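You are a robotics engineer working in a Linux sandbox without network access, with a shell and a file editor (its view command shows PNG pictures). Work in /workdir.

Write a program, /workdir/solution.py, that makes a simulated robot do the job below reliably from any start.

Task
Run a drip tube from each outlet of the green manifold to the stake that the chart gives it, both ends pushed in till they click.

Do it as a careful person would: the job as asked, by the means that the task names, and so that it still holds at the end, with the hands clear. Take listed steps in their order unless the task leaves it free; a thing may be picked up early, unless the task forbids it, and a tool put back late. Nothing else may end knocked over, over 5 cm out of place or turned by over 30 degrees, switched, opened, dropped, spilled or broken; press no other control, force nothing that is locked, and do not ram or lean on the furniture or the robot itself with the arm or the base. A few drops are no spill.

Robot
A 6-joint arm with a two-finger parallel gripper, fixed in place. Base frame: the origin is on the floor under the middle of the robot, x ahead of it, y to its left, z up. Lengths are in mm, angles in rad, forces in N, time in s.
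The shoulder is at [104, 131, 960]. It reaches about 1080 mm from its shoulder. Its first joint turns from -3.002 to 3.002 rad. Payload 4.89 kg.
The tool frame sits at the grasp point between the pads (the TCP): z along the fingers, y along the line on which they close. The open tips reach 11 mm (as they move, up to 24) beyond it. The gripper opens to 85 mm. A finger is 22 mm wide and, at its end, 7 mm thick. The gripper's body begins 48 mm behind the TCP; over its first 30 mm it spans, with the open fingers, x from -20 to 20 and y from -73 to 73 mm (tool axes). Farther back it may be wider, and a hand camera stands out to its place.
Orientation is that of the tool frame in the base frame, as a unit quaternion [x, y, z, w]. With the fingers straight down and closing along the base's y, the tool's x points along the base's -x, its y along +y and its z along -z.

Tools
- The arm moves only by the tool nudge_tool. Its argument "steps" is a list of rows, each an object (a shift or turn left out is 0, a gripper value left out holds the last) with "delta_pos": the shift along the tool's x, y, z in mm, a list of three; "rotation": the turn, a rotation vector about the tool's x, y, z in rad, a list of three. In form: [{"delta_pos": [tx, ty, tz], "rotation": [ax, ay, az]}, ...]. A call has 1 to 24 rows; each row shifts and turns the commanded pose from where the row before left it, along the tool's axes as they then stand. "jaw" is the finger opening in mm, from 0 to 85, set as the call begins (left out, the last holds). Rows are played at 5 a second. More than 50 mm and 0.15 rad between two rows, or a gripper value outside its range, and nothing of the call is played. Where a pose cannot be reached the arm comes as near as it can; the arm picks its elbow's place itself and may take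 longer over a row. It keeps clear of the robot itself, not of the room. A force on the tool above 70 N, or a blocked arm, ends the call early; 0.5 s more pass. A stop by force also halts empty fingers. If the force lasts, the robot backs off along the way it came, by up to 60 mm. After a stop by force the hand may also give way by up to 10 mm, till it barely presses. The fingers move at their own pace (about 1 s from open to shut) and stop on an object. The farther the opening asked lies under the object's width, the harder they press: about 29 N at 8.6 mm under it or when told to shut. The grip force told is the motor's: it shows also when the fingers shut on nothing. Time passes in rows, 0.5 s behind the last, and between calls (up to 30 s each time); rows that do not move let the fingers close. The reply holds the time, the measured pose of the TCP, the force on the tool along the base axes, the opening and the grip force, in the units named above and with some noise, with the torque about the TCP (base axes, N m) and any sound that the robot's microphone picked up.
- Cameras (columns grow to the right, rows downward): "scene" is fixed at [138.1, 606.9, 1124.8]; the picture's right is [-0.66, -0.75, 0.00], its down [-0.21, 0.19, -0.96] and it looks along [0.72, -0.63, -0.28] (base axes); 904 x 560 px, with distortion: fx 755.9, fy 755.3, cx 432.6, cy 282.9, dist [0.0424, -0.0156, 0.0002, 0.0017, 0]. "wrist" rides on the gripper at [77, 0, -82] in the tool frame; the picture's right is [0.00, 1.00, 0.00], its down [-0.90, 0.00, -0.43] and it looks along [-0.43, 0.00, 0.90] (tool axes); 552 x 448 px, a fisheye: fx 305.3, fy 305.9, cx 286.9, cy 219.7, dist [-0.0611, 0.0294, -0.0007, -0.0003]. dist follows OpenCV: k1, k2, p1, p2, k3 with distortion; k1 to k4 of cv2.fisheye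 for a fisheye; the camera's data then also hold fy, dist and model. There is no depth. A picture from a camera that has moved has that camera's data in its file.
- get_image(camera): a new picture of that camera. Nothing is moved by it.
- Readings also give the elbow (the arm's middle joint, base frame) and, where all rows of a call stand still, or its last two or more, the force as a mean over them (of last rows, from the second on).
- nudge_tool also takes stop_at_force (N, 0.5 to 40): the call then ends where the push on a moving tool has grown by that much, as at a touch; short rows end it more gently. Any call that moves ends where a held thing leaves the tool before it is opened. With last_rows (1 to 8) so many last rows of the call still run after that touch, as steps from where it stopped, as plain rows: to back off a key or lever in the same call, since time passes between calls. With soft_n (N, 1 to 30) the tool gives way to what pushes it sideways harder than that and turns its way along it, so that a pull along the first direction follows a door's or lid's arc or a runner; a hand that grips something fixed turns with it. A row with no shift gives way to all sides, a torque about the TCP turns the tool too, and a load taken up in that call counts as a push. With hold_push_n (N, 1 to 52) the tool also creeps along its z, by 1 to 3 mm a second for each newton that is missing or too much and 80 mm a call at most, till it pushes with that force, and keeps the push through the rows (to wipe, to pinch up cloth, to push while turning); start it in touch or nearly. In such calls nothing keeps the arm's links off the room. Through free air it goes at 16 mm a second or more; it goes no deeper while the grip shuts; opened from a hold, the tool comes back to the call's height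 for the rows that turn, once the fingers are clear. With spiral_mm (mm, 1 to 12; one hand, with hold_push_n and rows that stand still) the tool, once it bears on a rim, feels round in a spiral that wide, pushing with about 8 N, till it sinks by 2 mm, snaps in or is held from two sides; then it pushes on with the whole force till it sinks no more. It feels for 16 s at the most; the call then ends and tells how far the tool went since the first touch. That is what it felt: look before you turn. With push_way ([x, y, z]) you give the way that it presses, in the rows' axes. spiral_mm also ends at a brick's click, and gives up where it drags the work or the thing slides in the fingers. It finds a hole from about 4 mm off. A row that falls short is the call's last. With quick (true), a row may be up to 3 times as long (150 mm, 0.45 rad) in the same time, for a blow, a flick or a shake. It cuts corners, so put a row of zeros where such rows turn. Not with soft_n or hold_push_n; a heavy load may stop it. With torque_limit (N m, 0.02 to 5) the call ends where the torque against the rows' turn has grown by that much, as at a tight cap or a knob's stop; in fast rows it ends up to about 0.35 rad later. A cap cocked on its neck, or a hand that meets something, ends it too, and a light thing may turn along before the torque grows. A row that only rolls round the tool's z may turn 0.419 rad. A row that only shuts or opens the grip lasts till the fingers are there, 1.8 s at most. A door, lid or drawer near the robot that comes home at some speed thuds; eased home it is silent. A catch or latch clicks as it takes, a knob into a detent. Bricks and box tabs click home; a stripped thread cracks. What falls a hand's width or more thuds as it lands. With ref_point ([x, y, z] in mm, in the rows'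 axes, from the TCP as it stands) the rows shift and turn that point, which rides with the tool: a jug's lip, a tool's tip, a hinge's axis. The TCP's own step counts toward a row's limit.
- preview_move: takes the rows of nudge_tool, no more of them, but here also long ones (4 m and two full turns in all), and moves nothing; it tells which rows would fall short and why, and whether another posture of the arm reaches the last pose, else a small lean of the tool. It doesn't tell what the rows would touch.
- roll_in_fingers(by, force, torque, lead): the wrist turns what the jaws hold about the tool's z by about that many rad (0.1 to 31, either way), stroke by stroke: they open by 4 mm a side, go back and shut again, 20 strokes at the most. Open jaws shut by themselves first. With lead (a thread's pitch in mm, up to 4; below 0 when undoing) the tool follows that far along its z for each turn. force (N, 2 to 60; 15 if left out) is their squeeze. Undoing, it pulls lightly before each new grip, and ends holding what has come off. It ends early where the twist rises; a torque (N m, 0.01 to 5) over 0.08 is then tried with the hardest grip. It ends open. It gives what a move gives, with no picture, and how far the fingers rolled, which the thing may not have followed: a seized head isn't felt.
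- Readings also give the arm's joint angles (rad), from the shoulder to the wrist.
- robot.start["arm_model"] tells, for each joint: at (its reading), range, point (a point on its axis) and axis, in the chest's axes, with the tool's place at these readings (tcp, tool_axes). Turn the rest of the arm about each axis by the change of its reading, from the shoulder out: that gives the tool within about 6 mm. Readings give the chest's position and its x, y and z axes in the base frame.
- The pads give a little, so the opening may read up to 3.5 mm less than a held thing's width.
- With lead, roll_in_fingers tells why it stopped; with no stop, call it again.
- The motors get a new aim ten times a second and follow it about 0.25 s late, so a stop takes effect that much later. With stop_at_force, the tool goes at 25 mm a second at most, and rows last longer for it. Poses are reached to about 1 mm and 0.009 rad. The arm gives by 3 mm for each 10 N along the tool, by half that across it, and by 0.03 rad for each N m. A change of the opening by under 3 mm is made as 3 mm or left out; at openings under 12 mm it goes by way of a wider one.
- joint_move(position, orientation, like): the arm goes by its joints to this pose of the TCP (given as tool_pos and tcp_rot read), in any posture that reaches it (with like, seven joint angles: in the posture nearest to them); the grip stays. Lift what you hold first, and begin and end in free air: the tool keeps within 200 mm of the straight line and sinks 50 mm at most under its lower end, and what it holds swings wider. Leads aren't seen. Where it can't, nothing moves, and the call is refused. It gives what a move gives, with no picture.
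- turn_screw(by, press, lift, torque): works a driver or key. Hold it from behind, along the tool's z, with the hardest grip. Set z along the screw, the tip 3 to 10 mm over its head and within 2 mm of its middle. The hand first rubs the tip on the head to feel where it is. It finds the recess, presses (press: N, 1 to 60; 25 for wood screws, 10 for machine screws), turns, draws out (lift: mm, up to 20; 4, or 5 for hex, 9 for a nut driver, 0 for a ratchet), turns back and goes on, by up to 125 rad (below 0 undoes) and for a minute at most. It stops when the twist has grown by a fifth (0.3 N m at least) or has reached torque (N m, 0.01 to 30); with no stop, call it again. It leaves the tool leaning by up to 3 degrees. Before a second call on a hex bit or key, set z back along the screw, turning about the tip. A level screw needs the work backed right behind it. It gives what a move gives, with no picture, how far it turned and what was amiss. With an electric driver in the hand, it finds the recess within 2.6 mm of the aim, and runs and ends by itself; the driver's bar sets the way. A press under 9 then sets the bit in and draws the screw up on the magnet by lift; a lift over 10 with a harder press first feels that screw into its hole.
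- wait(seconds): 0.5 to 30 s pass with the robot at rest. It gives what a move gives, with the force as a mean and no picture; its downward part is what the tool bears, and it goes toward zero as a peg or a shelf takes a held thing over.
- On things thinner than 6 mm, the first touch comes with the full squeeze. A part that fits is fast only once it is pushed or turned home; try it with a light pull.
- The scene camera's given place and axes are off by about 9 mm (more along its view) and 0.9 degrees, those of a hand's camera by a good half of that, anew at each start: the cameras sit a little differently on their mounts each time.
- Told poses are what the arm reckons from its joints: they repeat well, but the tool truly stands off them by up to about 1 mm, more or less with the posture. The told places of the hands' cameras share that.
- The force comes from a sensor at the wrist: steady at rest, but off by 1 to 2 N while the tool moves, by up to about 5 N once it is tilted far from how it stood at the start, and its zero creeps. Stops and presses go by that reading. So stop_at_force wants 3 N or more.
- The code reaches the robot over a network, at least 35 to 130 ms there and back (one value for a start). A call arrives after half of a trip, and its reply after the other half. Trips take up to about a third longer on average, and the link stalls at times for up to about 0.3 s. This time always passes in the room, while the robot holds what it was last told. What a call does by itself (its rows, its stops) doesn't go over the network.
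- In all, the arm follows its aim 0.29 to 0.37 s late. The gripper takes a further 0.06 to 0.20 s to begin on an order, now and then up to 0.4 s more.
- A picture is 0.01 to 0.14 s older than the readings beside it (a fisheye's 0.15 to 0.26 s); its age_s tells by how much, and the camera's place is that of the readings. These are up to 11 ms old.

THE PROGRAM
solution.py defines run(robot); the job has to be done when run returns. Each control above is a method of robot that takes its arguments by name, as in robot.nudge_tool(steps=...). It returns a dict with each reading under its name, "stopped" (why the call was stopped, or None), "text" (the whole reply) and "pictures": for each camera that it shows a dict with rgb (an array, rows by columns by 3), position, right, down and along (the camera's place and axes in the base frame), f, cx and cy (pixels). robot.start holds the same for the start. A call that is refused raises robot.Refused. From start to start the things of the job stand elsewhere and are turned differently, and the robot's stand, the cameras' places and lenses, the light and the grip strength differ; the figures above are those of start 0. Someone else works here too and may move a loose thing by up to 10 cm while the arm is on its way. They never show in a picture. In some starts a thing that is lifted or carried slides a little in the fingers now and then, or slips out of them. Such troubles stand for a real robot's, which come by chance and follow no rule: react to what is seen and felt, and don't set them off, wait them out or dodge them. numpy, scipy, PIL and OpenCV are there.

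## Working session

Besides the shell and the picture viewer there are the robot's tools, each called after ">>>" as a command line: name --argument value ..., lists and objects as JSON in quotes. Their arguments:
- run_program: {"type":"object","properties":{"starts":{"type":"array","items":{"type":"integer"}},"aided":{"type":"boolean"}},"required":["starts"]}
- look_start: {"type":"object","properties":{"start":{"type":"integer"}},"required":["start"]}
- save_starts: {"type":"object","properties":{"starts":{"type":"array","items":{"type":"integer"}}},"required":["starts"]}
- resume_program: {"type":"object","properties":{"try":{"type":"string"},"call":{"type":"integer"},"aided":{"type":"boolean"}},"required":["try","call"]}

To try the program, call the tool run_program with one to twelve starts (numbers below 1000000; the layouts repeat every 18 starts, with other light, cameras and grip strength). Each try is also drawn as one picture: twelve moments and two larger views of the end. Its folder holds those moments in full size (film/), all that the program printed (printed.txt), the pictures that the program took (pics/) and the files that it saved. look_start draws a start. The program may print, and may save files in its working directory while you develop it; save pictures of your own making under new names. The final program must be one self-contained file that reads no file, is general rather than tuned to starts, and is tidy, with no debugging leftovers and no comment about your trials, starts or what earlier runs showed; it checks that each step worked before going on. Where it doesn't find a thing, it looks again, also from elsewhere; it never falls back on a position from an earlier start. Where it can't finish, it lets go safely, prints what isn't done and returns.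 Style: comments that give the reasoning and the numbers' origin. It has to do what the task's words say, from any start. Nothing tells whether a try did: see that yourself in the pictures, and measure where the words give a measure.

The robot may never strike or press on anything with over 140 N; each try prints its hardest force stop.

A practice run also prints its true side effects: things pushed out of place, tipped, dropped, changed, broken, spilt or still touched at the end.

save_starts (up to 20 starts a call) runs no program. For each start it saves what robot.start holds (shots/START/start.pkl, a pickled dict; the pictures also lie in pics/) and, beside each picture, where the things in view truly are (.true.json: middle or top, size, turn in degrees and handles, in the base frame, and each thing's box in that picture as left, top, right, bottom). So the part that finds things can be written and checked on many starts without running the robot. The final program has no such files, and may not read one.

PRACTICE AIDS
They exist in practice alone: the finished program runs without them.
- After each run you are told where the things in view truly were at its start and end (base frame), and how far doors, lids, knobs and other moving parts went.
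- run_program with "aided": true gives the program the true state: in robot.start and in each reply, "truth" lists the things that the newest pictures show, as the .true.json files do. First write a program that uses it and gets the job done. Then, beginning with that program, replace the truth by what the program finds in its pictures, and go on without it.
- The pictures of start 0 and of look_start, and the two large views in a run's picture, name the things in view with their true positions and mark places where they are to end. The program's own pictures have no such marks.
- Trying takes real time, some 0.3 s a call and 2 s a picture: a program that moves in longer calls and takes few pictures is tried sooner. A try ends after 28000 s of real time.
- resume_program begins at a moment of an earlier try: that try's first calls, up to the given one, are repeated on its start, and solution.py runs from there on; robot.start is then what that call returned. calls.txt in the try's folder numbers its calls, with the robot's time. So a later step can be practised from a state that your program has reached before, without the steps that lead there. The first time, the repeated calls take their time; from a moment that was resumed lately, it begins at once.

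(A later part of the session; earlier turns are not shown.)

View /tmp/o.png

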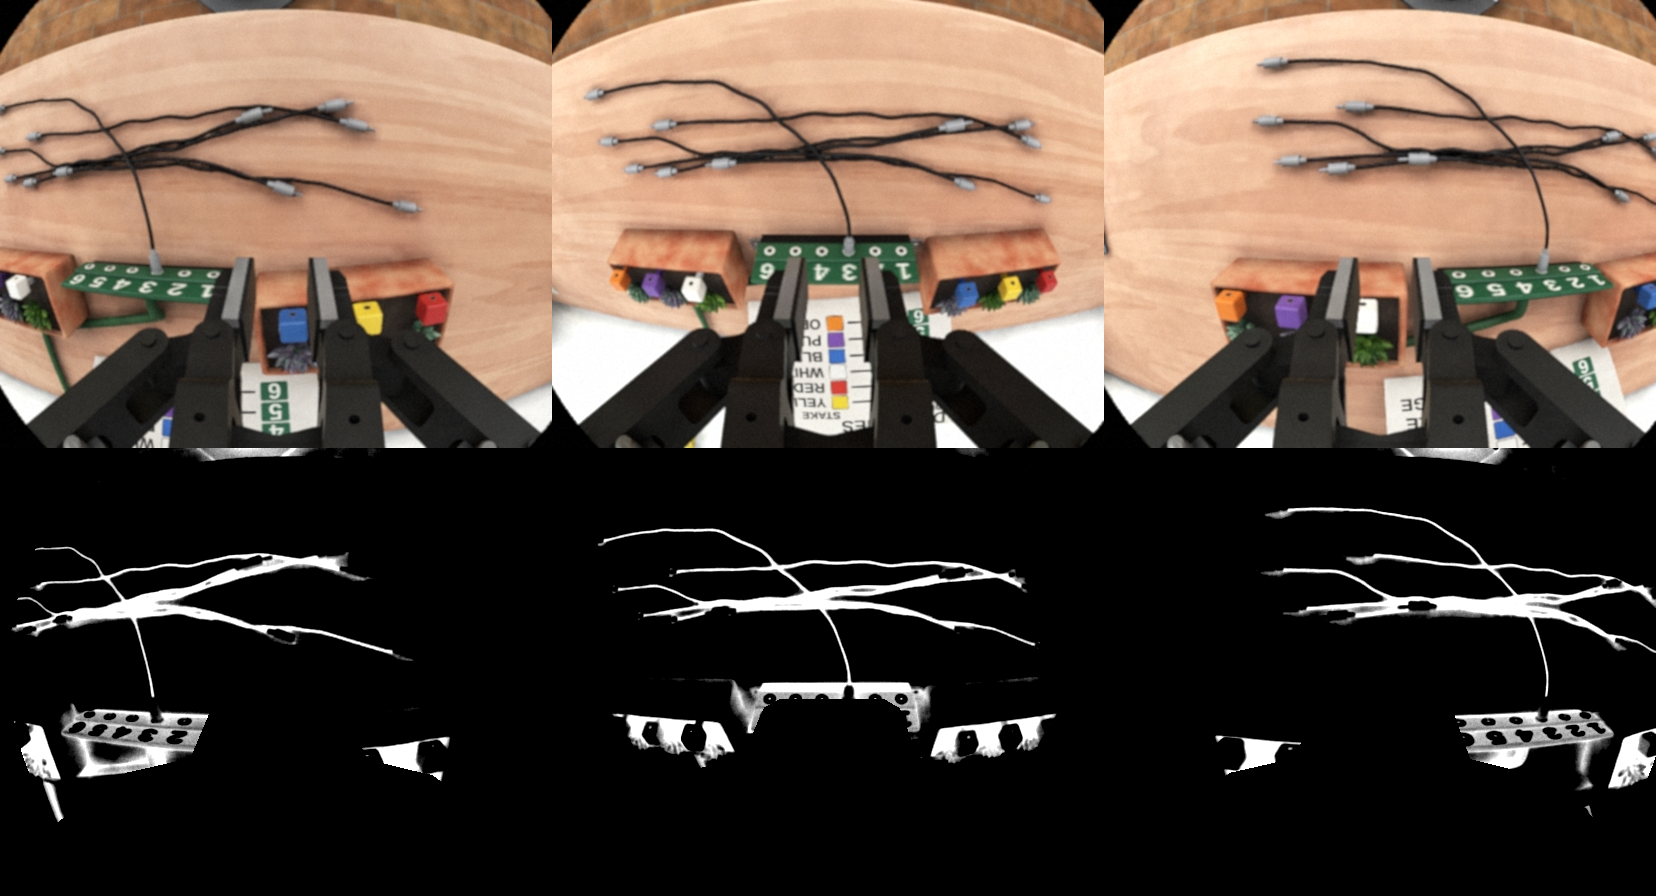

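```bash
cd /workdir/dev; ls; wc -l src/*; cat src/50_bench.py
```

```text
_exp.py
alog.py
ba0.py
ba1.py
benches.py
brief.py
build.py
calls.py
crop.py
data.py
e42.py
e43.py
e44.py
ed.py
exp_anchor.py
exp_back.py
exp_down.py
exp_fric.py
exp_hold.py
exp_lay.py
exp_plug.py
exp_probe.py
exp_rock.py
exp_slide.py
exp_sq.py
exp_sq2.py
exp_sq3.py
exp_survey.py
exp_twist.py
geo.py
ld.py
lib0.py
mm.py
mont.py
moved.py
om.py
plog.py
rec.py
replay.py
slog.py
snap.py
src
src_017
src_033
src_034
src_035
src_038
src_039
src_041
src_042
src_043
src_044
src_old
state.py
t_b107.py
t_chart.py
t_choice.py
t_choose.py
t_collar.py
t_collar2.py
t_count.py
t_crowd.py
t_crowd2.py
t_draw.py
t_draws.py
t_edf.py
t_edge.py
t_entry.py
t_entry2.py
t_fake.py
t_first.py
t_head.py
t_heads.py
t_hem.py
t_land.py
t_map.py
t_order.py
t_pair.py
t_pairpic.py
t_prof.py
t_ridge.py
t_ridge2.py
t_ridge3.py
t_shift.py
t_sq.py
t_sqlog.py
t_stow.py
t_stow2.py
t_stow3.py
t_stow4.py
t_stow5.py
t_stow6.py
   85 src/10_head.py
  149 src/20_arm.py
  257 src/30_view.py
  153 src/40_connector.py
  203 src/50_bench.py
  167 src/60_eyes.py
  664 src/70_job.py
 1678 total

# ---------------------------------------------------------------------------- the bench

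class Bench:
    """The bench and what stands on it. Its own coordinates run toward the manifold, to the
    left and up, from the point under the middle of the outlets."""

    def __init__(self, outlets):
        self.outlets, self.stakes = outlets, []
        self.middle = np.mean([outlet.position for outlet in outlets], 0)
        self.heading = outlets[0].heading
        self.top = self.middle[2] - OUTLET_HEIGHT
        self.edge = None

    def place(self, local):
        return [*self.middle[:2], self.top] + np.asarray(local, float) @ frame(self.heading)

    def local(self, points):
        return (points - self.place([0, 0, 0])) @ frame(self.heading).T

    def side(self, port):
        return 1 if self.local(port.position)[1] > 0 else -1

    def points_back(self, heading):
        """Whether the hand would have to turn nearly right round to face that way."""
        return abs(wrap(heading - self.heading)) > 125 * DEG

    def supports(self, position):
        return self.local(position)[0] > self.edge

    def planter(self, side):
        return [stake for stake in self.stakes if self.side(stake) == side]

    def find_edge(self, views):
        """The front edge: the line along the manifold across which the colour changes throughout."""
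        depths = np.arange(-450, -180)
        changes = 0
        for view in views:
            points = self.place(grid(depths, self.local(view.position)[1] + np.arange(-150, 150, 5), 0))
            colours, seen = view.sample(points), view.sees(points)
            changes += np.percentile(norm(colours[4:] - colours[:-4]) * seen[4:] * seen[:-4], 30, axis=1)
        self.edge = depths[2 + changes.argmax()]

    def room(self, points):
        """Distance of points from the manifold, planters, stakes, plants and seated connectors.
        Each is a box, given from a port as (inward, left, up) and measured in pictures."""
        manifold = Port(self.middle, self.heading)
        boxes = [(manifold, (0, -115, -60), (60, 115, 14)), (manifold, (9, -115, -60), (200, 115, 47)),
                 (manifold, (0, -132, -60), (40, 132, -34))]
        for stake in self.stakes:
            boxes += [(stake, (-1, -43, -120), (90, 43, -21)), (stake, (0, -14, -30), (26, 14, 14)),
                      (stake, (20, -36, -30), (80, 36, 14))]
        boxes += [(port, (-32, -7, -7), (0, 7, 7)) for port in self.outlets + self.stakes if port.plugged]
        distances = []
        for port, low, high in boxes:
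            local = frame(port.heading) @ (np.reshape(points, (-1, 3)) - port.position).T
            distances.append(np.maximum(np.c_[list(low)] - local, local - np.c_[list(high)]).max(0))
        return np.min(distances, 0).reshape(np.shape(points)[:-1])

    def hand_room(self, pose, jaw=JAW_OPEN):
        """The hand's least distance from those things. Only its fingertips may touch the bench."""
        heights = np.arange(0, HAND[-1, 0], 5)
        front, rear, span = (np.interp(heights, HAND[:, 0], column) for column in HAND.T[1:])
        span += np.interp(heights, HAND[3:5, 0], ((jaw - JAW_OPEN) / 2, 0))
        across, along = grid(np.linspace(0, 1, 7), np.linspace(-1, 1, 11)).reshape(-1, 2).T[..., None]
        hand = np.stack(np.broadcast_arrays(front + across * (rear - front), along * span, FINGER_END - heights), -1)
        upper = self.local(pose.point(hand[:, heights > 30]))
        return min(self.room(pose.point(hand)).min(), np.maximum(self.edge - upper[..., 0], upper[..., 2]).min())

    def covers(self, line, position):
        """Whether a place is within 40 mm of a finished line's loop: about half an ellipse
        between its ports, as long as the tube less its sag."""
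        a, b = (self.local(Connector.seated(port).point(COLLAR_END))[:2] for port in line)
        half = abs(a[1] - b[1]) / 2
        reach = np.sqrt(max(2 * ((TUBE_LENGTH - 28) / np.pi) ** 2 - half ** 2, 60 ** 2))
        depth, aside = self.local(position)[:2] - (a + b) / 2
        return (max(0, -depth) / (reach + 40)) ** 3 + (abs(aside) / (half + 40)) ** 3 < 1


class Snapshot:
    """The loose connectors and the tubes, as some views of the bench show them."""

    def __init__(self, bench, views):
        self.bench, self.views = bench, views
        seated = np.reshape([port.point(-BODY_HALF - 3) for port in bench.outlets + bench.stakes if port.plugged], (-1, 3))
        found = []
        for view in views:
            middle = int(bench.local(view.position)[1])
            points = bench.place(grid(range(-520, 70), range(middle - 280, middle + 280), BODY_RADIUS))
            for connector in spot_connectors([view] + [other for other in views if other is not view], points, self.possible):
                # What lines up with a seated connector is that one.
                sight = connector.position - view.position
                if all(norm(np.cross(seated - view.position, sight)) > 14 * norm(sight)):
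                    found.append(connector)
        self.loose = []
        for connector in sorted(found, key=lambda c: -c.match):
            # Markings and the floor match up to 0.72, but not at the height of the bench, where
            # connectors that touch each other match as badly.
            (depth, _, height), room = bench.local(connector.position), bench.room(connector.position)
            lying = 2 < height < 20 and room > 5 and depth > bench.edge - 20
            if (connector.match > (0.55 if lying else 0.75) and height < 130 and room > -3
                    and self.has_tube(connector) and all(norm(connector.position - c.position) > 9 for c in self.loose)):
                self.loose.append(connector.laid_on(bench.top) if 2 < height < 10.5 else connector)

    def possible(self, points):
        """Whether a connector can be there: on the bench, propped up, or hanging over the edge."""
        depth, _, height = self.bench.local(points).T
        hanging = (depth < self.bench.edge) & (depth > self.bench.edge - 120)
        return ((height > BODY_RADIUS - 1) | hanging) & (height < 130) & (self.bench.room(points) > 2)

    def darkness(self, points):
        """The views' dark layers at an array of points, masked where a view doesn't see them."""
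        return np.ma.masked_array([view.sample(points, view.dark) for view in self.views],
                                  [~view.sees(points) for view in self.views])

    def has_tube(self, connector, play=3):
        """Whether something dark lies across the line behind the collar; unseen counts as dark."""
        across = np.outer(range(-play, play + 1), left(connector.heading))
        behind = connector.point(COLLAR_END - play - np.arange(1, 9))[:, None] + across
        return self.darkness(behind).max(2).mean(0).filled(1).mean() > 0.4

    def shows(self, stakes):
        """Whether the stakes' tops show their colours where they should be."""
        tops = np.array([stake.point(STAKE_HALF, 0, STAKE_HALF) for stake in stakes])
        gaps = [norm(tint(colour) - stake.tint) for view in self.views
                for stake, colour, seen in zip(stakes, view.sample(tops), view.sees(tops)) if seen]
        print("shows", np.round(gaps, 2)) if np.mean(np.less(gaps, 0.35)) < 0.9 else 0  # DEV
        return sum(gap < 0.35 for gap in gaps) >= 0.6 * len(gaps)

    def taken(self, points, besides=None):
        """Whether a tube (dark in every view) or a connector is at each point."""
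        taken = self.darkness(points).min(0).filled(0) > 0.5
        for other in self.loose:
            if besides is None or norm(other.position - besides.position) > 6:
                taken |= other.distance(points) < 0
        return taken

    def crowding(self, connector, pose, above=1):
        """The area, in mm2, of other things in the fingers' way to a connector or between them, from
        `above` mm over the fingertips on. A tube right across makes about 120."""
        points = pose.point(grid(range(-13, 14, 2), range(-21, 22, 2), FINGER_END - np.arange(above, 110, 3)))
        across = np.array([left(connector.heading), np.cross(connector.axis, left(connector.heading))])
        own = (np.abs((points - connector.position) @ across.T) < (connector.radius + 2, 12)).all(-1)
        return 4 * (self.taken(points, connector) & ~own).any(-1).sum()

    def flanked(self, connector):
        """Whether another tube runs so close that the fingers might pinch it under the body and lift
        it too. That shows along the barb, which unlike the body casts next to no shadow."""
        beside = grid(np.arange(BODY_HALF + 4, BARB_TIP + 1), range(-12, 13), TUBE_RADIUS - BODY_RADIUS)
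        return self.darkness(connector.position + beside @ frame(connector.heading)).mean(0).filled(0).max(1).min() > 0.5

    def follow(self, connector, up_to):
        """Grow a beam of paths from a connector's collar, which pay for each step off the dark and
        for each bend. After each step, yields their length, points, last directions and costs."""
        stride = 8.0
        bends = grid((-40, -22, -10, 0, 10, 22, 40), (-11, 0, 11)).reshape(-1, 2) * DEG
        paths, costs = connector.point(COLLAR_END)[None, None], np.zeros(1)
        angles = np.array([[connector.heading + np.pi, -connector.pitch]])
        for length in np.arange(stride, up_to, stride):
            angles = angles[:, None] + bends
            heading, pitch = np.moveaxis(angles, -1, 0)
            ways = np.stack([np.cos(pitch) * np.cos(heading), np.cos(pitch) * np.sin(heading), np.sin(pitch)], -1)
            points = paths[:, -1:] + stride * ways
            local = self.bench.local(points)
            landed = (local[..., 2] < TUBE_RADIUS) & (local[..., 0] > self.bench.edge)
            points[landed, 2], angles[landed, 1] = self.bench.top + TUBE_RADIUS, 0
            costs = costs[:, None] + 1 - self.darkness(points).mean(0).filled(0.6) + 1.2 * norm(bends) ** 2
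            order = np.argsort(costs, None)[:6000]
            points, angles, ways, costs = (a.reshape(-1, *a.shape[2:])[order] for a in (points, angles, ways, costs))
            cells = np.round(np.c_[points, angles] / [3, 3, 5, 0.25, 0.3]) @ 1000.0 ** np.arange(5)
            kept = np.sort(np.unique(cells, return_index=True)[1])[:700]
            paths = np.concatenate([paths[order[kept] // len(bends)], points[kept, None]], 1)
            angles, costs = angles[kept], costs[kept]
            yield length, paths, ways[kept], costs

    def course(self, connector):
        """Stretches along a connector's half of the tube, each faced so that it suits the hand."""
        *_, (length, paths, _, _) = self.follow(connector, TUBE_LENGTH / 2)
        distances = np.linspace(0, length, len(paths[0])) - COLLAR_END
        return [Stretch(far, near, -behind) if self.bench.points_back(heading_of(near - far)) else Stretch(near, far, behind)
                for near, far, behind in zip(paths[0], paths[0, 4:], distances[2:])]

    def trace(self, connector, candidates):
        """How badly each candidate fits as the far end of a connector's tube. Where tubes run
        side by side the beam splits, and the tube's length decides."""
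        misfits = np.full(len(candidates), np.inf)
        for length, paths, ways, costs in self.follow(connector, 1.1 * TUBE_LENGTH):
            if length > 0.88 * TUBE_LENGTH:
                arrivals = [np.min(costs + (norm(paths[:, -1] - c.point(COLLAR_END)) / 7) ** 2 + 2 * norm(ways - c.axis) ** 2)
                            for c in candidates]
                misfits = np.minimum(misfits, np.add(arrivals, ((length - TUBE_LENGTH) / 18) ** 2))
        return misfits

    def pair(self, connectors, doubts=0):
        """Each connector's far end, or None. True pairs have misfits under 5, and staying single
        counts as 20. `doubts` are added to the misfits of the first connector."""
        misfits = np.array([self.trace(connector, connectors) for connector in connectors])
        misfits = np.minimum(misfits, misfits.T)
        np.fill_diagonal(misfits, 20)
        misfits[0] += doubts
        misfits[:, 0] += doubts
        return {connectors[i]: connectors[j] if i != j else None for i, j in zip(*linear_sum_assignment(misfits))}
```

```bash
cd /workdir/dev; cat src/70_job.py
```

```text
# ---------------------------------------------------------------------------- the job

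def seat(tilt):
    """Where the middle of a held connector belongs, in the tool frame: the fingertips' rear
    corner 0.7 mm over the bench as it is picked up, their front corner 5 mm behind its face."""
    along, up = np.array([-np.cos(tilt), 0, np.sin(tilt)]), np.array([-np.sin(tilt), 0, -np.cos(tilt)])
    return (along * (along @ [-FINGER_HALF, 0, FINGER_END] + 5 - BODY_HALF)
            + up * (up @ [FINGER_HALF, 0, FINGER_END] + BODY_RADIUS - 0.7))


class Grasp:
    """A connector in the fingers: where it lay, the hand's tilt against it, and its points in the tool frame."""

    def __init__(self, connector, pose, view):
        self.origin = connector
        self.tilt = pose.tilt - connector.pitch
        self.axis = np.array([-np.cos(self.tilt), 0, np.sin(self.tilt)])
        self.middle = (connector.position - pose.position) @ pose.axes * [1, 0, 1]
        self.tip = self.middle + BARB_TIP * self.axis
        self.firm = self.tilt < 33 * DEG and norm(self.middle - seat(self.tilt)) < 3.5
        self.collar = self.find_collar(pose, view)

    def find_collar(self, pose, view):
        """Where along the axis the black tube gives way to the grey collar, in the hand's picture.
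        There the light grows by a tenth or more from sample to sample; None if a loop hides it."""
        along = COLLAR_END + np.arange(-10, 8, 0.25)
        strip = self.middle + grid(along, np.linspace(-1, 1, 9)) @ [self.axis, [0, 1, 0]] - [0, 0, TUBE_RADIUS]
        blue = view.sample(pose.point(strip))[..., 2].mean(1)
        rise = ndimage.gaussian_filter1d(blue, 2, order=1)
        return along[rise.argmax()] if rise.max() > 0.08 * blue[rise.argmax()] else None

    def slid(self, pose, view):
        """How far the connector has slid back in the fingers since its collar was first seen."""
        collar = self.find_collar(pose, view)
        self.collar = self.collar or collar
        return self.collar - collar if collar else 0.0

    def at_port(self, port, *offset, roll=0.0):
        """The pose that holds the connector in line with a port, its tip at an offset from it."""
        return Pose(port.point(*offset), port.heading, self.tilt, roll).carrying(self.tip)


class Push:
    """Feeds a held connector into a port, a step at a time. `aim` is the commanded offset of its
    tip from the port; `depth` and `force` are as measured after the last step.

    The barb has two ridges. Pushed plainly, a tube's tight end takes up to 35 N and its easy end
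    up to 15 N. Twisting slowly to and fro saves half of that or more."""

    def __init__(self, arm, bench, grasp, port):
        self.arm, self.grasp, self.port = arm, grasp, port
        self.idle, self.aim = arm.force, np.zeros(3)
        self.depth = self.force = 0.0
        twist = 20 if port in bench.stakes else 12
        self.rolls = [roll for roll in np.arange(-twist, twist + 1, 2) * DEG
                      if roll == 0 or (arm.spare_reach(grasp.at_port(port, 20, roll=roll)) > 3
                                       and bench.hand_room(grasp.at_port(port, 8, roll=roll)) > 3)]
        self.log = []  # DEV
        arm.heard = ""

    @property
    def clicked(self):
        return "snap" in self.arm.heard

    def pose(self, roll=0.0):
        return self.grasp.at_port(self.port, *self.aim, roll=roll)

    def step(self, by, twisting=False, **options):
        arm, axes = self.arm, frame(self.port.heading)
        self.aim[0] += by
        way = (self.rolls[0], 0, self.rolls[-1], 0) if twisting else (0,)
        arm.move(*map(self.pose, way), turn_step=0.06, rest=3, **options)
        if arm.opening < 2 * BODY_RADIUS - 3:
            raise Trouble("the connector was pushed out of the fingers")
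        self.depth = (arm.pose.point(self.grasp.tip) - self.port.position) @ axes[0]
        self.force, *across = axes @ (self.idle - arm.force)
        self.log.append((round(self.aim[0], 1), int(twisting), *(axes @ (arm.pose.point(self.grasp.tip) - self.port.position)).round(1), *(axes @ (self.idle - arm.force)).round(1)))  # DEV
        # The hand yields to the hole, which lines the barb up.
        self.aim[1:] -= np.clip(0.15 * np.array(across), -0.5, 0.5) * (self.force > 2 or self.depth > 3)

    def enter(self, force):
        """Feel the tip into the hole. The rim stops it under 1 mm deep and the first ridge about 3 mm
        deep. A miss is mostly one of height, as the connector can pitch between the pads."""
        for offset in ((0, 0), (0, 1.8), (0, -1.8), (1.5, 0), (-1.5, 0), (0, 3.5), (0, -3.5)):
            self.aim[:] = -2, *offset
            self.step(0, step=4)
            while self.force < force and self.depth < 4.5:
                self.step(0.8, step=0.25)
            if self.depth > 1.1:
                return True
            self.step(-4 - self.aim[0])
        return False

    def press_home(self):
        """For the manifold, which is screwed down: push with up to 36 N until the barb clicks or sticks."""
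        twists = 0
        while not self.clicked and twists < 24 and self.depth < BARB + 8:
            twisting = self.force > 18
            longest = 0.7 if twisting else 1.0 if self.force > 14 else 2.0
            self.step(np.clip(GIVE * (36 - self.force), -0.5, longest), twisting)
            twists += twisting

    def twist_home(self, slid):
        """For a stake, whose planter may slide from 5 N on: twist all the way, and raise the force only
        while the barb sticks. A ridge yields within 4 mm; if the force lasts longer, the planter is sliding."""
        stuck, limit = 0, FIRST_RIDGE + 3 + slid
        while not self.clicked and stuck < 20 and self.depth < min(limit, BARB + 2.5 + slid):
            self.step(np.clip(GIVE * (3.5 + 0.7 * stuck - self.force), -0.5, 0.7), True)
            stuck += 1
            if self.force < 1.5:
                stuck, limit = 0, max(limit, self.depth + 4.5)

    def eased(self):
        """End the push, and return the pose that takes the force off."""
        if self.clicked:
            # The click comes up to a millimetre before the shoulder meets the face.
            self.step(max(0, self.depth + 2.5 - self.aim[0]))
        self.aim[0] -= GIVE * self.force
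        self.force = 0.0
        return self.pose()


class Job:
    """Each round begins with a new look at the bench and plugs in one end. After a mishap
    the hand lays down what it holds, and the next round goes on from what it then sees."""

    def __init__(self, robot):
        self.arm = Arm(robot)
        self.eyes = Surveyor(robot, self.arm)
        self.bench = self.snapshot = None
        self.lines = []
        self.grasp = None       # what the hand holds,
        self.spot = None        # and where it lays that down if it has to
        self.bystanders = []    # the other tubes' connectors, when the current tube was taken
        self.attempts = []      # where the hand has reached since an end last went in

    def unfinished(self):
        """The lines still to do. Those that lack only a squeeze come last, since a planter that
        the fingers have shifted slides more easily than before."""
        return sorted((line for line in self.lines if not all(port.clicked for port in line)),
                      key=lambda line: all(port.plugged for port in line))

    def work(self):
        lines = self.eyes.survey()
        bench = self.bench = self.eyes.bench
        # The right side first, so that the tight ends on the left stay uncovered, and the inner
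        # stakes first, so that each further tube's free end lands outside the finished ones.
        self.lines = sorted(lines, key=lambda line: (bench.side(line[1]), abs(bench.local(line[1].position)[1])))
        self.do_rounds()

    def do_rounds(self):
        """After 8 rounds without a new click only the squeezes are still tried, and after 10 it gives up."""
        clicks = fruitless = 0
        while fruitless < 10:
            self.take_stock()
            lines = [line for line in self.unfinished() if fruitless < 8 or all(port.plugged for port in line)]
            if not lines:
                break
            if self.arm.reading["time"] > 3600: break  # DEV
            outlet, stake = lines[0]
            try:
                if outlet.plugged and stake.plugged:
                    for outlet, stake in lines:
                        self.squeeze(stake)
                        self.let_go()
                elif outlet.plugged or stake.plugged:
                    self.finish_line(outlet, stake)
                else:
                    self.begin_line(outlet, stake)
            except Trouble as trouble:
                print(f"Setback on the line from {outlet.name}: {trouble}.")
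            self.let_go()
            count = sum(port.clicked for line in self.lines for port in line)
            clicks, fruitless = max(clicks, count), 0 if count > clicks else fruitless + 1

    def take_stock(self):
        """Look over the bench, and check that the planters and the plugged ends are in place."""
        bench = self.bench
        self.snapshot = Snapshot(bench, self.eyes.sweep(-150))
        print("map", self.arm.heard, [(*bench.local(c.position).round().astype(int), round(wrap(c.heading - bench.heading) / DEG), round(c.match, 2)) for c in self.snapshot.loose])  # DEV
        doubtful = {port for port in bench.outlets + bench.stakes
                    if port.plugged and not (port.clicked and self.snapshot.has_tube(Connector.seated(port), 8))}
        for side in (1, -1):
            if doubtful.intersection(bench.planter(side)) or not self.snapshot.shows(bench.planter(side)):
                print("PLANTER", side)  # DEV
                self.check_plugs(bench.planter(side), self.eyes.follow_planter(side))
        if doubtful.intersection(bench.outlets):
            self.check_plugs(bench.outlets, self.eyes.look_down(bench.middle, 250, bench.heading, 25 * DEG))

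    def check_plugs(self, ports, view):
        for port in ports:
            if port.plugged and view.shows_open(port):
                print(f"The tube has come out of {port.name}.")
                port.plugged = port.clicked = False

    def begin_line(self, outlet, stake):
        """Plug a tube's tight end into the outlet, or first bring it into the open."""
        connector, far_end, rivals = self.choose_tube()
        side = self.bench.side(stake)
        if not self.is_handy(connector) and self.is_handy(far_end):
            landing = self.fetch(far_end, connector, outlet, 1)
            self.let_go()
            self.spot = landing
        elif rivals:
            self.spot = self.spot_beside(connector, rivals)
            self.draw_out(self.inspect(connector), side)
        else:
            self.fetch(connector, far_end, outlet, side)
            self.plug(outlet)

    def fetch(self, connector, far_end, outlet, side):
        """Bring a connector to an outlet, its tube laid out to one side. Returns where that ends."""
        self.bystanders = [c for c in self.snapshot.loose if c not in (connector, far_end)]
        landing = self.landing_spot(outlet, side)
        fallback = self.open_spot(landing.point(-TUBE_LENGTH), landing.position, 0)
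        self.spot = self.spot_beside(connector, 0)
        self.take(connector, outlet, side)
        self.lift_clear(far_end.position if far_end else connector.point(-TUBE_LENGTH))
        self.lay(outlet, landing)
        self.spot = fallback
        return landing

    def finish_line(self, outlet, stake):
        plugged, free = (outlet, stake) if outlet.plugged else (stake, outlet)
        side = np.sign((free.position - plugged.position) @ left(self.bench.heading))
        connector = self.far_end(plugged)
        self.spot = self.landing_spot(plugged, side)
        self.take(connector, free, side)
        if free is stake:
            self.sight_socket(stake, side)
        else:
            self.carry(self.grasp.at_port(outlet, -40, 0, 45), 20, 60)
        self.plug(free)

    # ---- choosing

    def lines_run(self):
        return sum(outlet.plugged and stake.plugged for outlet, stake in self.lines)

    def lasts(self, connector):
        """How many more lines can be run before a loop covers a connector; below 0 if one does."""
        first = next((k for k, line in enumerate(self.lines) if self.bench.covers(line, connector.position)), LINES)
        return first - self.lines_run()

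    def can_wait(self, connector, pose):
        """For how many lines a tight end can be left. A hand that leans needs all the left side free of loops."""
        last = 0 if pose is None else LINES // 2 if abs(pose.roll) > EASY_ROLL else LINES
        return max(0, min(self.lasts(connector), last - self.lines_run()))

    def attempts_at(self, connector):
        return sum(norm(connector.position - place) < 15 for place in self.attempts)

    def just_laid_down(self, connector):
        return self.spot is not None and norm(connector.position - self.spot.position) < 40

    def is_tight(self, connector, far_end):
        """Whether this is the end for the manifold. The tubes are laid out with their tight ends to
        the left; one that the hand has turned round is known by where it laid the tight end down."""
        if self.just_laid_down(connector) or (far_end and self.just_laid_down(far_end)):
            return self.just_laid_down(connector)
        return (connector.position - far_end.position if far_end else connector.axis) @ left(self.bench.heading) > 0

    def choose_tube(self):
        """A connector for the manifold, its tube's far end, and how many other tubes can't wait either.

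        Of the tubes that can go first without another one waiting too long, the easiest is chosen.
        After some failures any tube will do, and either end of it."""
        if not self.snapshot.loose:
            self.look_over_edge()
        loose = self.snapshot.loose
        if not loose:
            raise Trouble("no loose tube is in sight")
        partners = self.snapshot.pair(loose)
        loose = [c for c in loose if partners[c] or c.match > 0.85] or loose
        tight = [c for c in loose if self.is_tight(c, partners[c])]
        choosy = bool(tight) and len(self.attempts) < 5
        poses = {c: self.grasp_pose(c, 0) for c in (tight if choosy else loose)}
        waits = {c: self.can_wait(c, pose) for c, pose in poses.items()}
        due = next((wait for turn, wait in enumerate(sorted(waits.values())) if choosy and wait <= turn), LINES)

        def cost(c):
            # In the unit of crowding. What was laid down last lies on top, where others would hook it.
            depth, _, height = self.bench.local(c.position)
            if self.is_easy(c, poses[c]):
                effort = 2 * self.snapshot.crowding(c, poses[c]) + 7 * abs(poses[c].roll) / DEG
            else:
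                effort = 150 if self.is_handy(partners[c]) else 150 + self.best_hold(c)[0]
< truncated lines 289-415 >
...elf.rake(connector)
        print("draw", round(cost), round(hold.behind), self.bench.local(hold.position).round())  # DEV
        self.close_on(hold, pose, side)

    def rake(self, connector):
        """Draw a tube away from a wall with the shut fingers, which lean in and get behind it as
        far as there is room. Their lower edge is 7.5 mm beside the tool's axis."""
        arm, bench = self.arm, self.bench
        holds = [hold for hold in [connector] + self.snapshot.course(connector) if bench.supports(hold.position)]
        for behind, hold, roll in itertools.product((10, 7, 4, 1), sorted(holds, key=self.attempts_at), (25, 32, 40)):
            side = np.sign(left(hold.heading) @ ahead(bench.heading))
            inward = side * left(hold.heading)
            pose = Pose(hold.position + behind * inward, hold.heading, 0, side * roll * DEG).at_height(bench.top + 1)
            pose = pose.carrying([0, -side * 7.5, FINGER_END])
            if arm.can_approach(pose) and min(bench.hand_room(pose.shifted(up * UP), 0) for up in (0, 15)) > 2:
                print("rake", behind, bench.local(hold.position).round(), roll)  # DEV
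                self.attempts.append(hold.position)
                self.come_down(pose.shifted(15 * UP), 0)
                arm.move(pose, step=1, stop_at_force=4)
                self.eyes.look()  # DEV
                arm.move(arm.aim.shifted(0.5 * UP - 60 * inward), step=4, stop_at_force=7)
                print("raked", bench.local(arm.pose.point([0, -side * 7.5, FINGER_END])), arm.reading["stopped"])  # DEV
                self.eyes.look()  # DEV
                arm.move(arm.aim.carrying([0, 0, 25]), step=12)
                return
        raise Trouble("there is no room for the hand at the tube")

    def come_down(self, pose, jaw):
        """Bring the hand to a pose from above, the last of the way along its fingers."""
        arm, above = self.arm, pose.carrying([0, 0, 80])
        high = arm.within_reach(above.at_height(max(above.position[2], self.bench.top + TRAVEL_HEIGHT)))
        if not (arm.move(high, jaw=jaw)
                and arm.move(above, pose.carrying([0, 0, 45]), step=20) and arm.move(pose, step=5, stop_at_force=6)):
            raise Trouble("the hand was stopped on its way down")

    def close_on(self, hold, pose, side):
        """Grip a connector or a stretch of tube, and lift it."""
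        arm, top, width = self.arm, self.bench.top, 2 * hold.radius
        self.attempts.append(hold.position)
        middle = (hold.position - pose.position) @ pose.axes
        pose = Pose(hold.position, arm.heading_toward(pose, side), pose.tilt, pose.roll).carrying(middle)
        # A leaning hand gets deeper the less it is open.
        self.come_down(pose.carrying([0, 0, 9 + 12 * abs(pose.roll)]), max(width + 5, 13) if pose.roll else JAW_OPEN)
        # The bench's height is felt: the fingertips touch it and come up again by 1 mm.
        arm.move(pose.carrying([0, 0, -3]), step=1, stop_at_force=4)
        touched = bool(arm.reading["stopped"])  # DEV
        arm.move(arm.aim.carrying([0, 0, 1]))
        # Above the thing's middle, the fingers would ride up on it and wedge it against the bench.
        if (pose.position - arm.pose.position) @ pose.axes[:, 2] > BODY_RADIUS + 0.5:
            raise Trouble("the hand was stopped on its way down")
        arm.grip(0)
        grasp = Grasp(hold, arm.pose, self.eyes.look())
        print("take", touched, arm.opening, grasp.middle - seat(grasp.tilt), "tilt", round(grasp.tilt / DEG), "roll", round(pose.roll / DEG), "collar", grasp.collar)  # DEV
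        if not -3 < arm.opening - width < 1.2:
            raise Trouble("the fingers did not get hold of one thing alone")
        self.grasp = grasp
        # Among loops, the hand leaves all the way as it came.
        lifted = arm.within_reach(arm.aim.carrying([0, 0, 115 if self.lasts(hold) < 0 else 30]))
        if not arm.move(lifted, lifted.at_height(max(lifted.position[2], top + 55)), stop_at_force=5):
            self.spot = None
            raise Trouble("the tube is caught")

    def check_hold(self):
        if self.arm.opening < 2 * BODY_RADIUS - 3:
            raise Trouble("the connector slipped out of the fingers")

    def carry(self, goal, rows, arch=0.0):
        arrived = self.arm.glide(goal, rows, arch)
        self.check_hold()
        if not arrived:
            raise Trouble("the hand was stopped on its way")

    def lift_clear(self, far_end):
        """Peel the tube out of the heap until it hangs over its far end, above the loops. The barb points
        steeply up, as the tube is stiff. If it is caught, the pull ends before it drags a planter far."""
        depth, aside, _ = self.bench.local(far_end)
        place = [np.clip(depth, self.bench.edge + 140, -130), np.clip(aside, -250, 250), HANGING + 100]
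        high = self.arm.within_reach(Pose(self.bench.place(place), self.bench.heading, 60 * DEG))
        free = self.arm.move(high, step=10, stop_at_force=6)
        print("lift", free, self.arm.opening, self.arm.force, self.arm.reading["stopped"])  # DEV
        self.eyes.robot.get_image(camera="scene")  # DEV
        self.check_hold()
        if not free:
            self.spot = None
            raise Trouble("the tube is caught")

    def lay(self, outlet, landing):
        """Set the far end down at the landing spot and lay the tube from there to the outlet.
        That end hangs 35 mm behind the hand, and is dragged inward by 50 mm on the way."""
        bench = self.bench
        # Far to the robot's side the hand turns outward, which lengthens its reach.
        for beyond, turn in itertools.product(range(50, -100, -20), np.linspace(0, 0.5, 4)):
            heading = bench.heading + turn * wrap(landing.heading - bench.heading)
            over = Pose(landing.point(beyond) + 35 * ahead(heading), heading, 60 * DEG).at_height(bench.top + HANGING + 100)
            if self.arm.spare_reach(over) > 10:
                break
        print("landing", bench.local(landing.position), beyond, turn)  # DEV
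        self.carry(over, 24)
        self.carry(over.at_height(bench.top + HANGING + 5), 10)
        self.eyes.robot.get_image(camera="scene")  # DEV
        self.carry(self.grasp.at_port(outlet, -40, 0, 45).shifted(-45 * ahead(landing.heading)), 24, 20)

    def sight_socket(self, stake, side):
        """Measure a planter anew, as every push shifts it. The camera looks under the raised fingers."""
        planter = self.bench.planter(self.bench.side(stake))
        self.carry(Pose(stake.point(-25, -side * 35, 75), stake.heading, 33 * DEG).carrying(self.grasp.tip), 20, 30)
        view = self.eyes.look(self.arm.aim)
        pixels = {s: find_hole(view, s.position, s.heading, 18) for s in planter if not s.plugged}
        if pixels[stake] is None:
            self.let_go()
            self.eyes.follow_planter(self.bench.side(stake))
            raise Trouble("the planter has moved")
        move_planter(planter, {s: view.on_plane(pixel, s.position) for s, pixel in pixels.items() if pixel is not None})
        stake.position = view.on_plane(pixels[stake], stake.position)

    def plug(self, port):
        """Push the held connector in until it clicks; into a stake, at least until it holds."""
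        arm, grasp, is_stake = self.arm, self.grasp, port in self.bench.stakes
        view = self.eyes.look(grasp.at_port(port, -17, 0, 30), grasp.at_port(port, -15), step=15)
        self.check_hold()
        pixel = find_hole(view, port.position, port.heading, 4)  # DEV
        print("before", port.name, grasp.slid(arm.pose, view), None if pixel is None else frame(port.heading) @ (view.on_plane(pixel, port.position) - port.position))  # DEV
        if abs(grasp.slid(arm.pose, view)) > 2:
            arm.move(grasp.at_port(port, -17, 0, 80), step=15)
            raise Trouble("the connector has slid in the fingers")
        push, slid = Push(arm, self.bench, grasp, port), 0.0
        for _ in range(3 if push.enter(2.5 if is_stake else 7) else 0):
            if is_stake:
                push.twist_home(slid)
            else:
                push.press_home()
            view = self.eyes.look(push.eased())
            slid = grasp.slid(arm.pose, view)
            print("  log", push.log, "#", round(push.rolls[0] / DEG), round(push.rolls[-1] / DEG)); push.log = []  # DEV
            print("pushed", port.name, arm.heard, round(push.depth, 1), "slid", slid, push.aim, frame(port.heading) @ (push.idle - arm.force))  # DEV
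            holds = push.depth - max(0, slid - 0.5) > FIRST_RIDGE + 0.5
            if push.clicked or (holds and is_stake):
                port.plugged, port.clicked = True, push.clicked
                self.grasp, self.spot, self.attempts = None, None, []
                return
            # In a hard push the fingers creep forward on the connector until they meet the port's face.
            if holds and slid > 1.5:
                push.aim[0] -= slid
                arm.grip(JAW_OPEN - 3)
                arm.move(push.pose())
                arm.grip(0)
                push.step(0)
        print("  failed", push.log)  # DEV
        arm.move(*(grasp.at_port(port, depth, *push.aim[1:], roll=roll * DEG)
                   for depth, roll in ((6, 10), (2, -10), (-2, 0), (-17, 0)) if depth < push.depth))
        arm.move(grasp.at_port(port, -17, 0, 80), step=15, stop_at_force=6)
        raise Trouble("the connector did not go in")

    def astride(self, rear, heading):
        """The pose with one finger at a half-seated connector's rear face, 3 mm beside its collar,
        and the other behind the stake's head. The hand leans as little as its reach allows.
        Leaning lifts the far finger, so the hand goes deeper, to keep 6 mm of that pad on the head."""
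        side = -np.sign(self.bench.local(rear)[1])
        for lean in np.arange(8, 27) * DEG:
            deeper = max(4, 6 + SPAN * np.sin(lean) - STAKE_HALF * np.cos(lean))
            corner = [FINGER_HALF + COLLAR_RADIUS + 3, side * SPAN / 2, SPAN_FINGER_END - deeper]
            pose = Pose(rear, heading + side * np.pi / 2, 0, -side * lean).carrying(corner)
            if self.arm.can_approach(pose):
                break
        return pose

    def squeeze(self, stake):
        """Press a stiff connector home between the fingers, so that the planter bears no push."""
        self.eyes.follow_planter(self.bench.side(stake))
        arm, heading = self.arm, stake.heading
        connector = Connector(stake.point(FIRST_RIDGE + 2 - BARB_TIP), heading)
        above = self.astride(connector.point(-BODY_HALF), heading).carrying([0, 0, 60])
        arm.move(above.at(arm.aim.position))
        view = self.eyes.look_at_bench(above, SPAN + 7)
        for _ in range(2):
            connector = fit_connector([view], connector, True, 3)
        rear = connector.point(-BODY_HALF)
        print("squeeze", stake.name, frame(heading) @ (rear - stake.position), round((connector.heading - heading) / DEG, 1), round(connector.match, 2), "lean", round(arm.aim.roll / DEG))  # DEV
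        if connector.match < 0.7 or norm(rear - stake.point(-25)) > 12 or abs(wrap(connector.heading - heading)) > 20 * DEG:
            raise Trouble("the connector was not found in its stake")
        beside = self.astride(rear, heading)
        if not arm.move(beside.carrying([0, 0, 25]), beside, step=4, rest=3, stop_at_force=4):
            raise Trouble("the hand met something on its way down")
        # The rear face stands out by only 2 mm, so the finger feels its way up to the collar.
        idle, across = arm.force, beside.axes[:, 0]
        for shift in np.arange(2.5, 7, 0.7):
            pose = beside.shifted(shift * across)
            arm.move(pose, rest=3)
            if (idle - arm.force) @ across > 2:
                break
        print("  felt", shift, frame(heading) @ (idle - arm.force))  # DEV
        self.eyes.look()  # DEV
        # Any grip is at its hardest 16 mm under the width. A weak one needs twisting as well,
        # about the line from the rear face to where the far pad bears on the head.
        arm.heard = ""
        arm.grip(SPAN - 4)
        arm.move(rest=8, jaw=SPAN - 16)
        line = SPAN * ahead(heading) + STAKE_HALF * (UP - across / 2)
        for _ in range(8):
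            print("  squeezed", arm.opening, arm.reading["grip_force"], arm.heard, frame(heading) @ (idle - arm.force))  # DEV
            self.eyes.look()  # DEV
            if "snap" in arm.heard or arm.opening < SPAN - 10 or arm.reading["stopped"]:
                break
            way = [pose.turned(rear, angle * DEG * line / norm(line)) for angle in (9, 18, 9, 0, -9, -18, -9, 0)]
            arm.move(*(twisted for twisted in way if arm.spare_reach(twisted) > 3), turn_step=0.06, rest=3)
        arm.move(beside, step=1, rest=2, jaw=SPAN + 3)
        stake.clicked = "snap" in arm.heard
        if not stake.clicked:
            raise Trouble("the connector did not click")

    def let_go(self):
        """Lay down whatever is held, open the fingers and take the hand up."""
        arm, grasp = self.arm, self.grasp
        if grasp and arm.opening > 2:
            # If the tube won't come along, it goes back to where it was.
            wanted = self.spot and Connector(self.spot.point(-grasp.origin.behind), self.spot.heading)
            for spot in filter(None, (wanted, grasp.origin)):
                tilt = np.clip(grasp.tilt, self.tilt_for(spot.position, spot.heading), 30 * DEG)
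                pose = self.grasp_pose(spot, tilt) or Pose(spot.position, spot.heading, tilt)
                pose = pose.at(spot.position).carrying(grasp.middle)
                height = np.clip(arm.aim.position[2] - pose.position[2], 35, 115)
                print("put down", self.bench.local(spot.position))  # DEV
                if arm.move(pose.carrying([0, 0, height]), step=10, stop_at_force=5):
                    arm.move(pose.carrying([0, 0, 2]), step=4, stop_at_force=5)
                    if spot is wanted:
                        self.attempts = [place for place in self.attempts if norm(place - self.spot.position) > 40]
                    break
        self.grasp = None
        if arm.opening < JAW_OPEN - 2:
            arm.grip(JAW_OPEN)
        if self.bench:
            below = self.bench.top + TRAVEL_HEIGHT - arm.aim.position[2]
            if below > 20:
                arm.move(arm.aim.carrying([0, 0, max(30, below - 60)]), step=15)
        self.eyes.rise()


def run(robot):
    job = Job(robot)
    robot_job.append(job)  # DEV
    try:
        job.work()
    except (Trouble, robot.Refused) as trouble:
        print(f"Stopped: {trouble}.")
        job.let_go()
    missing = [port.name for line in job.lines for port in line if not port.clicked]
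    if missing or not job.lines:
        print("Not done: no tube has clicked into " + (", ".join(missing) or "any port") + ".")
    else:
        print("All lines are run, and every end has clicked.")
```

```bash
cd /workdir/dev; sed -n 286,418p src/70_job.py
```

```text
                effort = 2 * self.snapshot.crowding(c, poses[c]) + 7 * abs(poses[c].roll) / DEG
            else:
                effort = 150 if self.is_handy(partners[c]) else 150 + self.best_hold(c)[0]
            return (effort + 200 * self.attempts_at(c) + 100 * (partners[c] is None) + 500 * max(0, 0.88 - c.match)
                    + 4 * abs(height - BODY_RADIUS) + 700 * (waits[c] > due) + 25 * waits[c] - 0.1 * depth
                    + 250 * (c not in tight) - 200 * (choosy and self.just_laid_down(c)))

        best = min(poses, key=cost)
        print("A", self.bench.local(best.position).round(), partners[best] and self.bench.local(partners[best].position).round(), round(cost(best)), poses[best] and self.snapshot.crowding(best, poses[best]), "wait", waits[best], sorted(waits.values()))  # DEV
        urgent = [c for c, wait in waits.items() if wait == 0]
        return best, partners[best], len(urgent) - 1 if best in urgent and len(self.attempts) < 3 else 0

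    def far_end(self, port):
        """The loose end of the tube in a port. It has one, and hardly one that lay still while it was laid."""
        for look_again in (False, True):
            if look_again:
                self.look_over_edge()
            seated, loose = Connector.seated(port), self.snapshot.loose
            doubts = [12 * any(norm(c.position - other.position) < 8 for other in self.bystanders) for c in loose]
            end = self.snapshot.pair([seated] + loose, [7] + doubts)[seated]
            print("B", end and (self.bench.local(end.position).round(), round(wrap(end.heading - self.bench.heading) / DEG)), np.sort(self.snapshot.trace(seated, loose) + doubts)[:3])  # DEV
            if end:
                return end
        raise Trouble("the tube's loose end is not in sight")

    def look_over_edge(self):
        self.snapshot = Snapshot(self.bench, self.snapshot.views + self.eyes.sweep(self.bench.edge - 50))

    def lying(self, depth, aside, turn):
        return Connector(self.bench.place([depth, aside, BODY_RADIUS]), self.bench.heading + turn)

    def clutter(self, spot, spread):
        """How much is in the way within `spread` of a spot. A tube across it makes about 30."""
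        area = grid(range(-30 - spread, 20 + spread, 3), range(-22 - spread // 2, 23 + spread // 2, 3), range(-4, 50, 4))
        return (self.snapshot.taken(spot.position + area @ frame(spot.heading)).any(-1).sum()
                + 8 * max(0, 85 + spread - self.bench.room(spot.position)))

    def landing_spot(self, port, side):
        """Where the far end of a tube in a port lies at ease, well inside the bench's edge."""
        aside = self.bench.local(port.position)[1] + side * 330
        spots = [self.lying(self.bench.edge + margin, aside, side * 90 * DEG) for margin in (120, 135, 105, 150, 90, 75)]
        return min(spots, key=lambda spot: self.clutter(spot, 30) // 8)

    def open_spot(self, end, anchor, lasting):
        """A clear place some 60 mm from a tube's end that stays uncovered for so many lines. The tube should
        be pulled there, away from `anchor`, as a push might send its other end over the bench's edge."""
        way = np.sign((end - anchor) @ left(self.bench.heading))

        def cost(spot):
            pushed = norm(end - anchor) - norm(spot.position - anchor)
            return (self.clutter(spot, 6) + 0.1 * abs(norm(spot.position - end) - 60) + 0.4 * max(0, pushed)
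                    + 100 * (self.lasts(spot) < lasting)
                    + 300 * (self.arm.spare_reach(Pose(spot.position, spot.heading)) < 25))

        return min((self.lying(depth, aside, way * 90 * DEG) for depth in range(-110, self.bench.edge + 70, -20)
                    for aside in range(-440, 441, 40)), key=cost)

    def spot_beside(self, connector, lasting):
        return self.open_spot(connector.position, self.snapshot.course(connector)[-1].position, lasting)

    def tilt_for(self, position, heading, rolls=(0,)):
        """The least tilt that brings a connector in the fingers to a place."""
        for tilt in np.arange(4, 30) * DEG:
            if all(self.arm.spare_reach(Pose(position, heading, tilt, r).carrying(seat(tilt))) > 12 for r in rolls):
                break
        return tilt

    def grasp_pose(self, connector, tilt):
        """The most upright pose, from this tilt on, that takes a connector and touches nothing else."""
        if not self.bench.supports(connector.position):
            return None
        pitch = connector.pitch
        for roll, more in sorted(itertools.product(range(-20, 21, 5), range(0, 31, 10)), key=lambda a: 3 * abs(a[0]) + a[1]):
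            lean = np.clip(max(tilt, 4 * DEG) + pitch, -50 * DEG, 40 * DEG) + more * DEG
            pose = Pose(connector.position, connector.heading, lean, roll * DEG).carrying(seat(lean - pitch))
            if self.arm.can_approach(pose) and self.bench.hand_room(pose, JAW_OPEN - 4 * bool(roll)) > (2 if roll else 3):
                return pose
        return None

    def is_easy(self, connector, pose):
        """Whether a pose promises a grasp that is good for plugging. Much tilted, only the pads'
        corners bear, and a connector that the bench doesn't back squirts out under them."""
        return (pose is not None and abs(pose.roll) < EASY_ROLL and self.attempts_at(connector) < 2
                and (connector.pitch > -12 * DEG or pose.tilt - connector.pitch < 20 * DEG)
                and self.snapshot.crowding(connector, pose) < 36 and not self.snapshot.flanked(connector))

    def is_handy(self, connector):
        return bool(connector) and self.lasts(connector) >= 0 and self.is_easy(connector, self.grasp_pose(connector, 0))

    def best_hold(self, connector):
        """Where a connector or its tube can be gripped somehow: a cost, the hold and the pose."""
        best, crowding = (350, None, None), self.snapshot.crowding
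        for hold in [connector] + self.snapshot.course(connector):
            # What is propped up gives way under the hand, so the fingers reach 12 mm past it.
            hold = copy.copy(hold)
            hold.position = hold.position - np.clip(hold.position[2] - self.bench.top - BODY_RADIUS, -4, 12) * UP
            cost = 0.4 * abs(hold.behind) + 40 * abs(hold.pitch) + 120 * self.attempts_at(hold) + 50 * (self.lasts(hold) < 0)
            pose = cost < best[0] and self.grasp_pose(hold, 0)
            # Rolled farther, one finger would pass over a tube.
            if pose and not (hold.behind and abs(pose.roll) > 6 * DEG):
                # Fingers that come to stand on another tube still catch a connector, but not a tube.
                cost += 3 * crowding(hold, pose) if hold.behind else 2 * max(0, crowding(hold, pose, 10) - 50)
                best = min(best, (cost, hold, pose), key=lambda choice: choice[0])
        return best

    # ---- handling

    def inspect(self, connector):
        try:
            return self.eyes.inspect(connector)
        except Trouble:
            self.attempts.append(connector.position)
            raise

    def take(self, connector, port, side):
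        """Pick a connector up by its body, the hand tilted enough to reach the port with it."""
        connector = self.inspect(connector)
        pose = self.grasp_pose(connector, self.tilt_for(port.point(-5), port.heading, (-12 * DEG, 12 * DEG)))
        if not self.is_easy(connector, pose):
            self.draw_out(connector, side)
            raise Trouble("the connector has to be moved into the open first")
        self.close_on(connector, pose, side)
        if not self.grasp.firm or self.arm.spare_reach(self.grasp.at_port(port, BARB + 5)) < 5:
            raise Trouble("the connector sits badly in the fingers")

    def draw_out(self, connector, side):
        """Get any hold on a connector or its tube, so that letting go moves it to `spot`."""
        cost, hold, pose = self.best_hold(connector)
        if hold is None:
            return self.rake(connector)
        print("draw", round(cost), round(hold.behind), self.bench.local(hold.position).round())  # DEV
        self.close_on(hold, pose, side)
```

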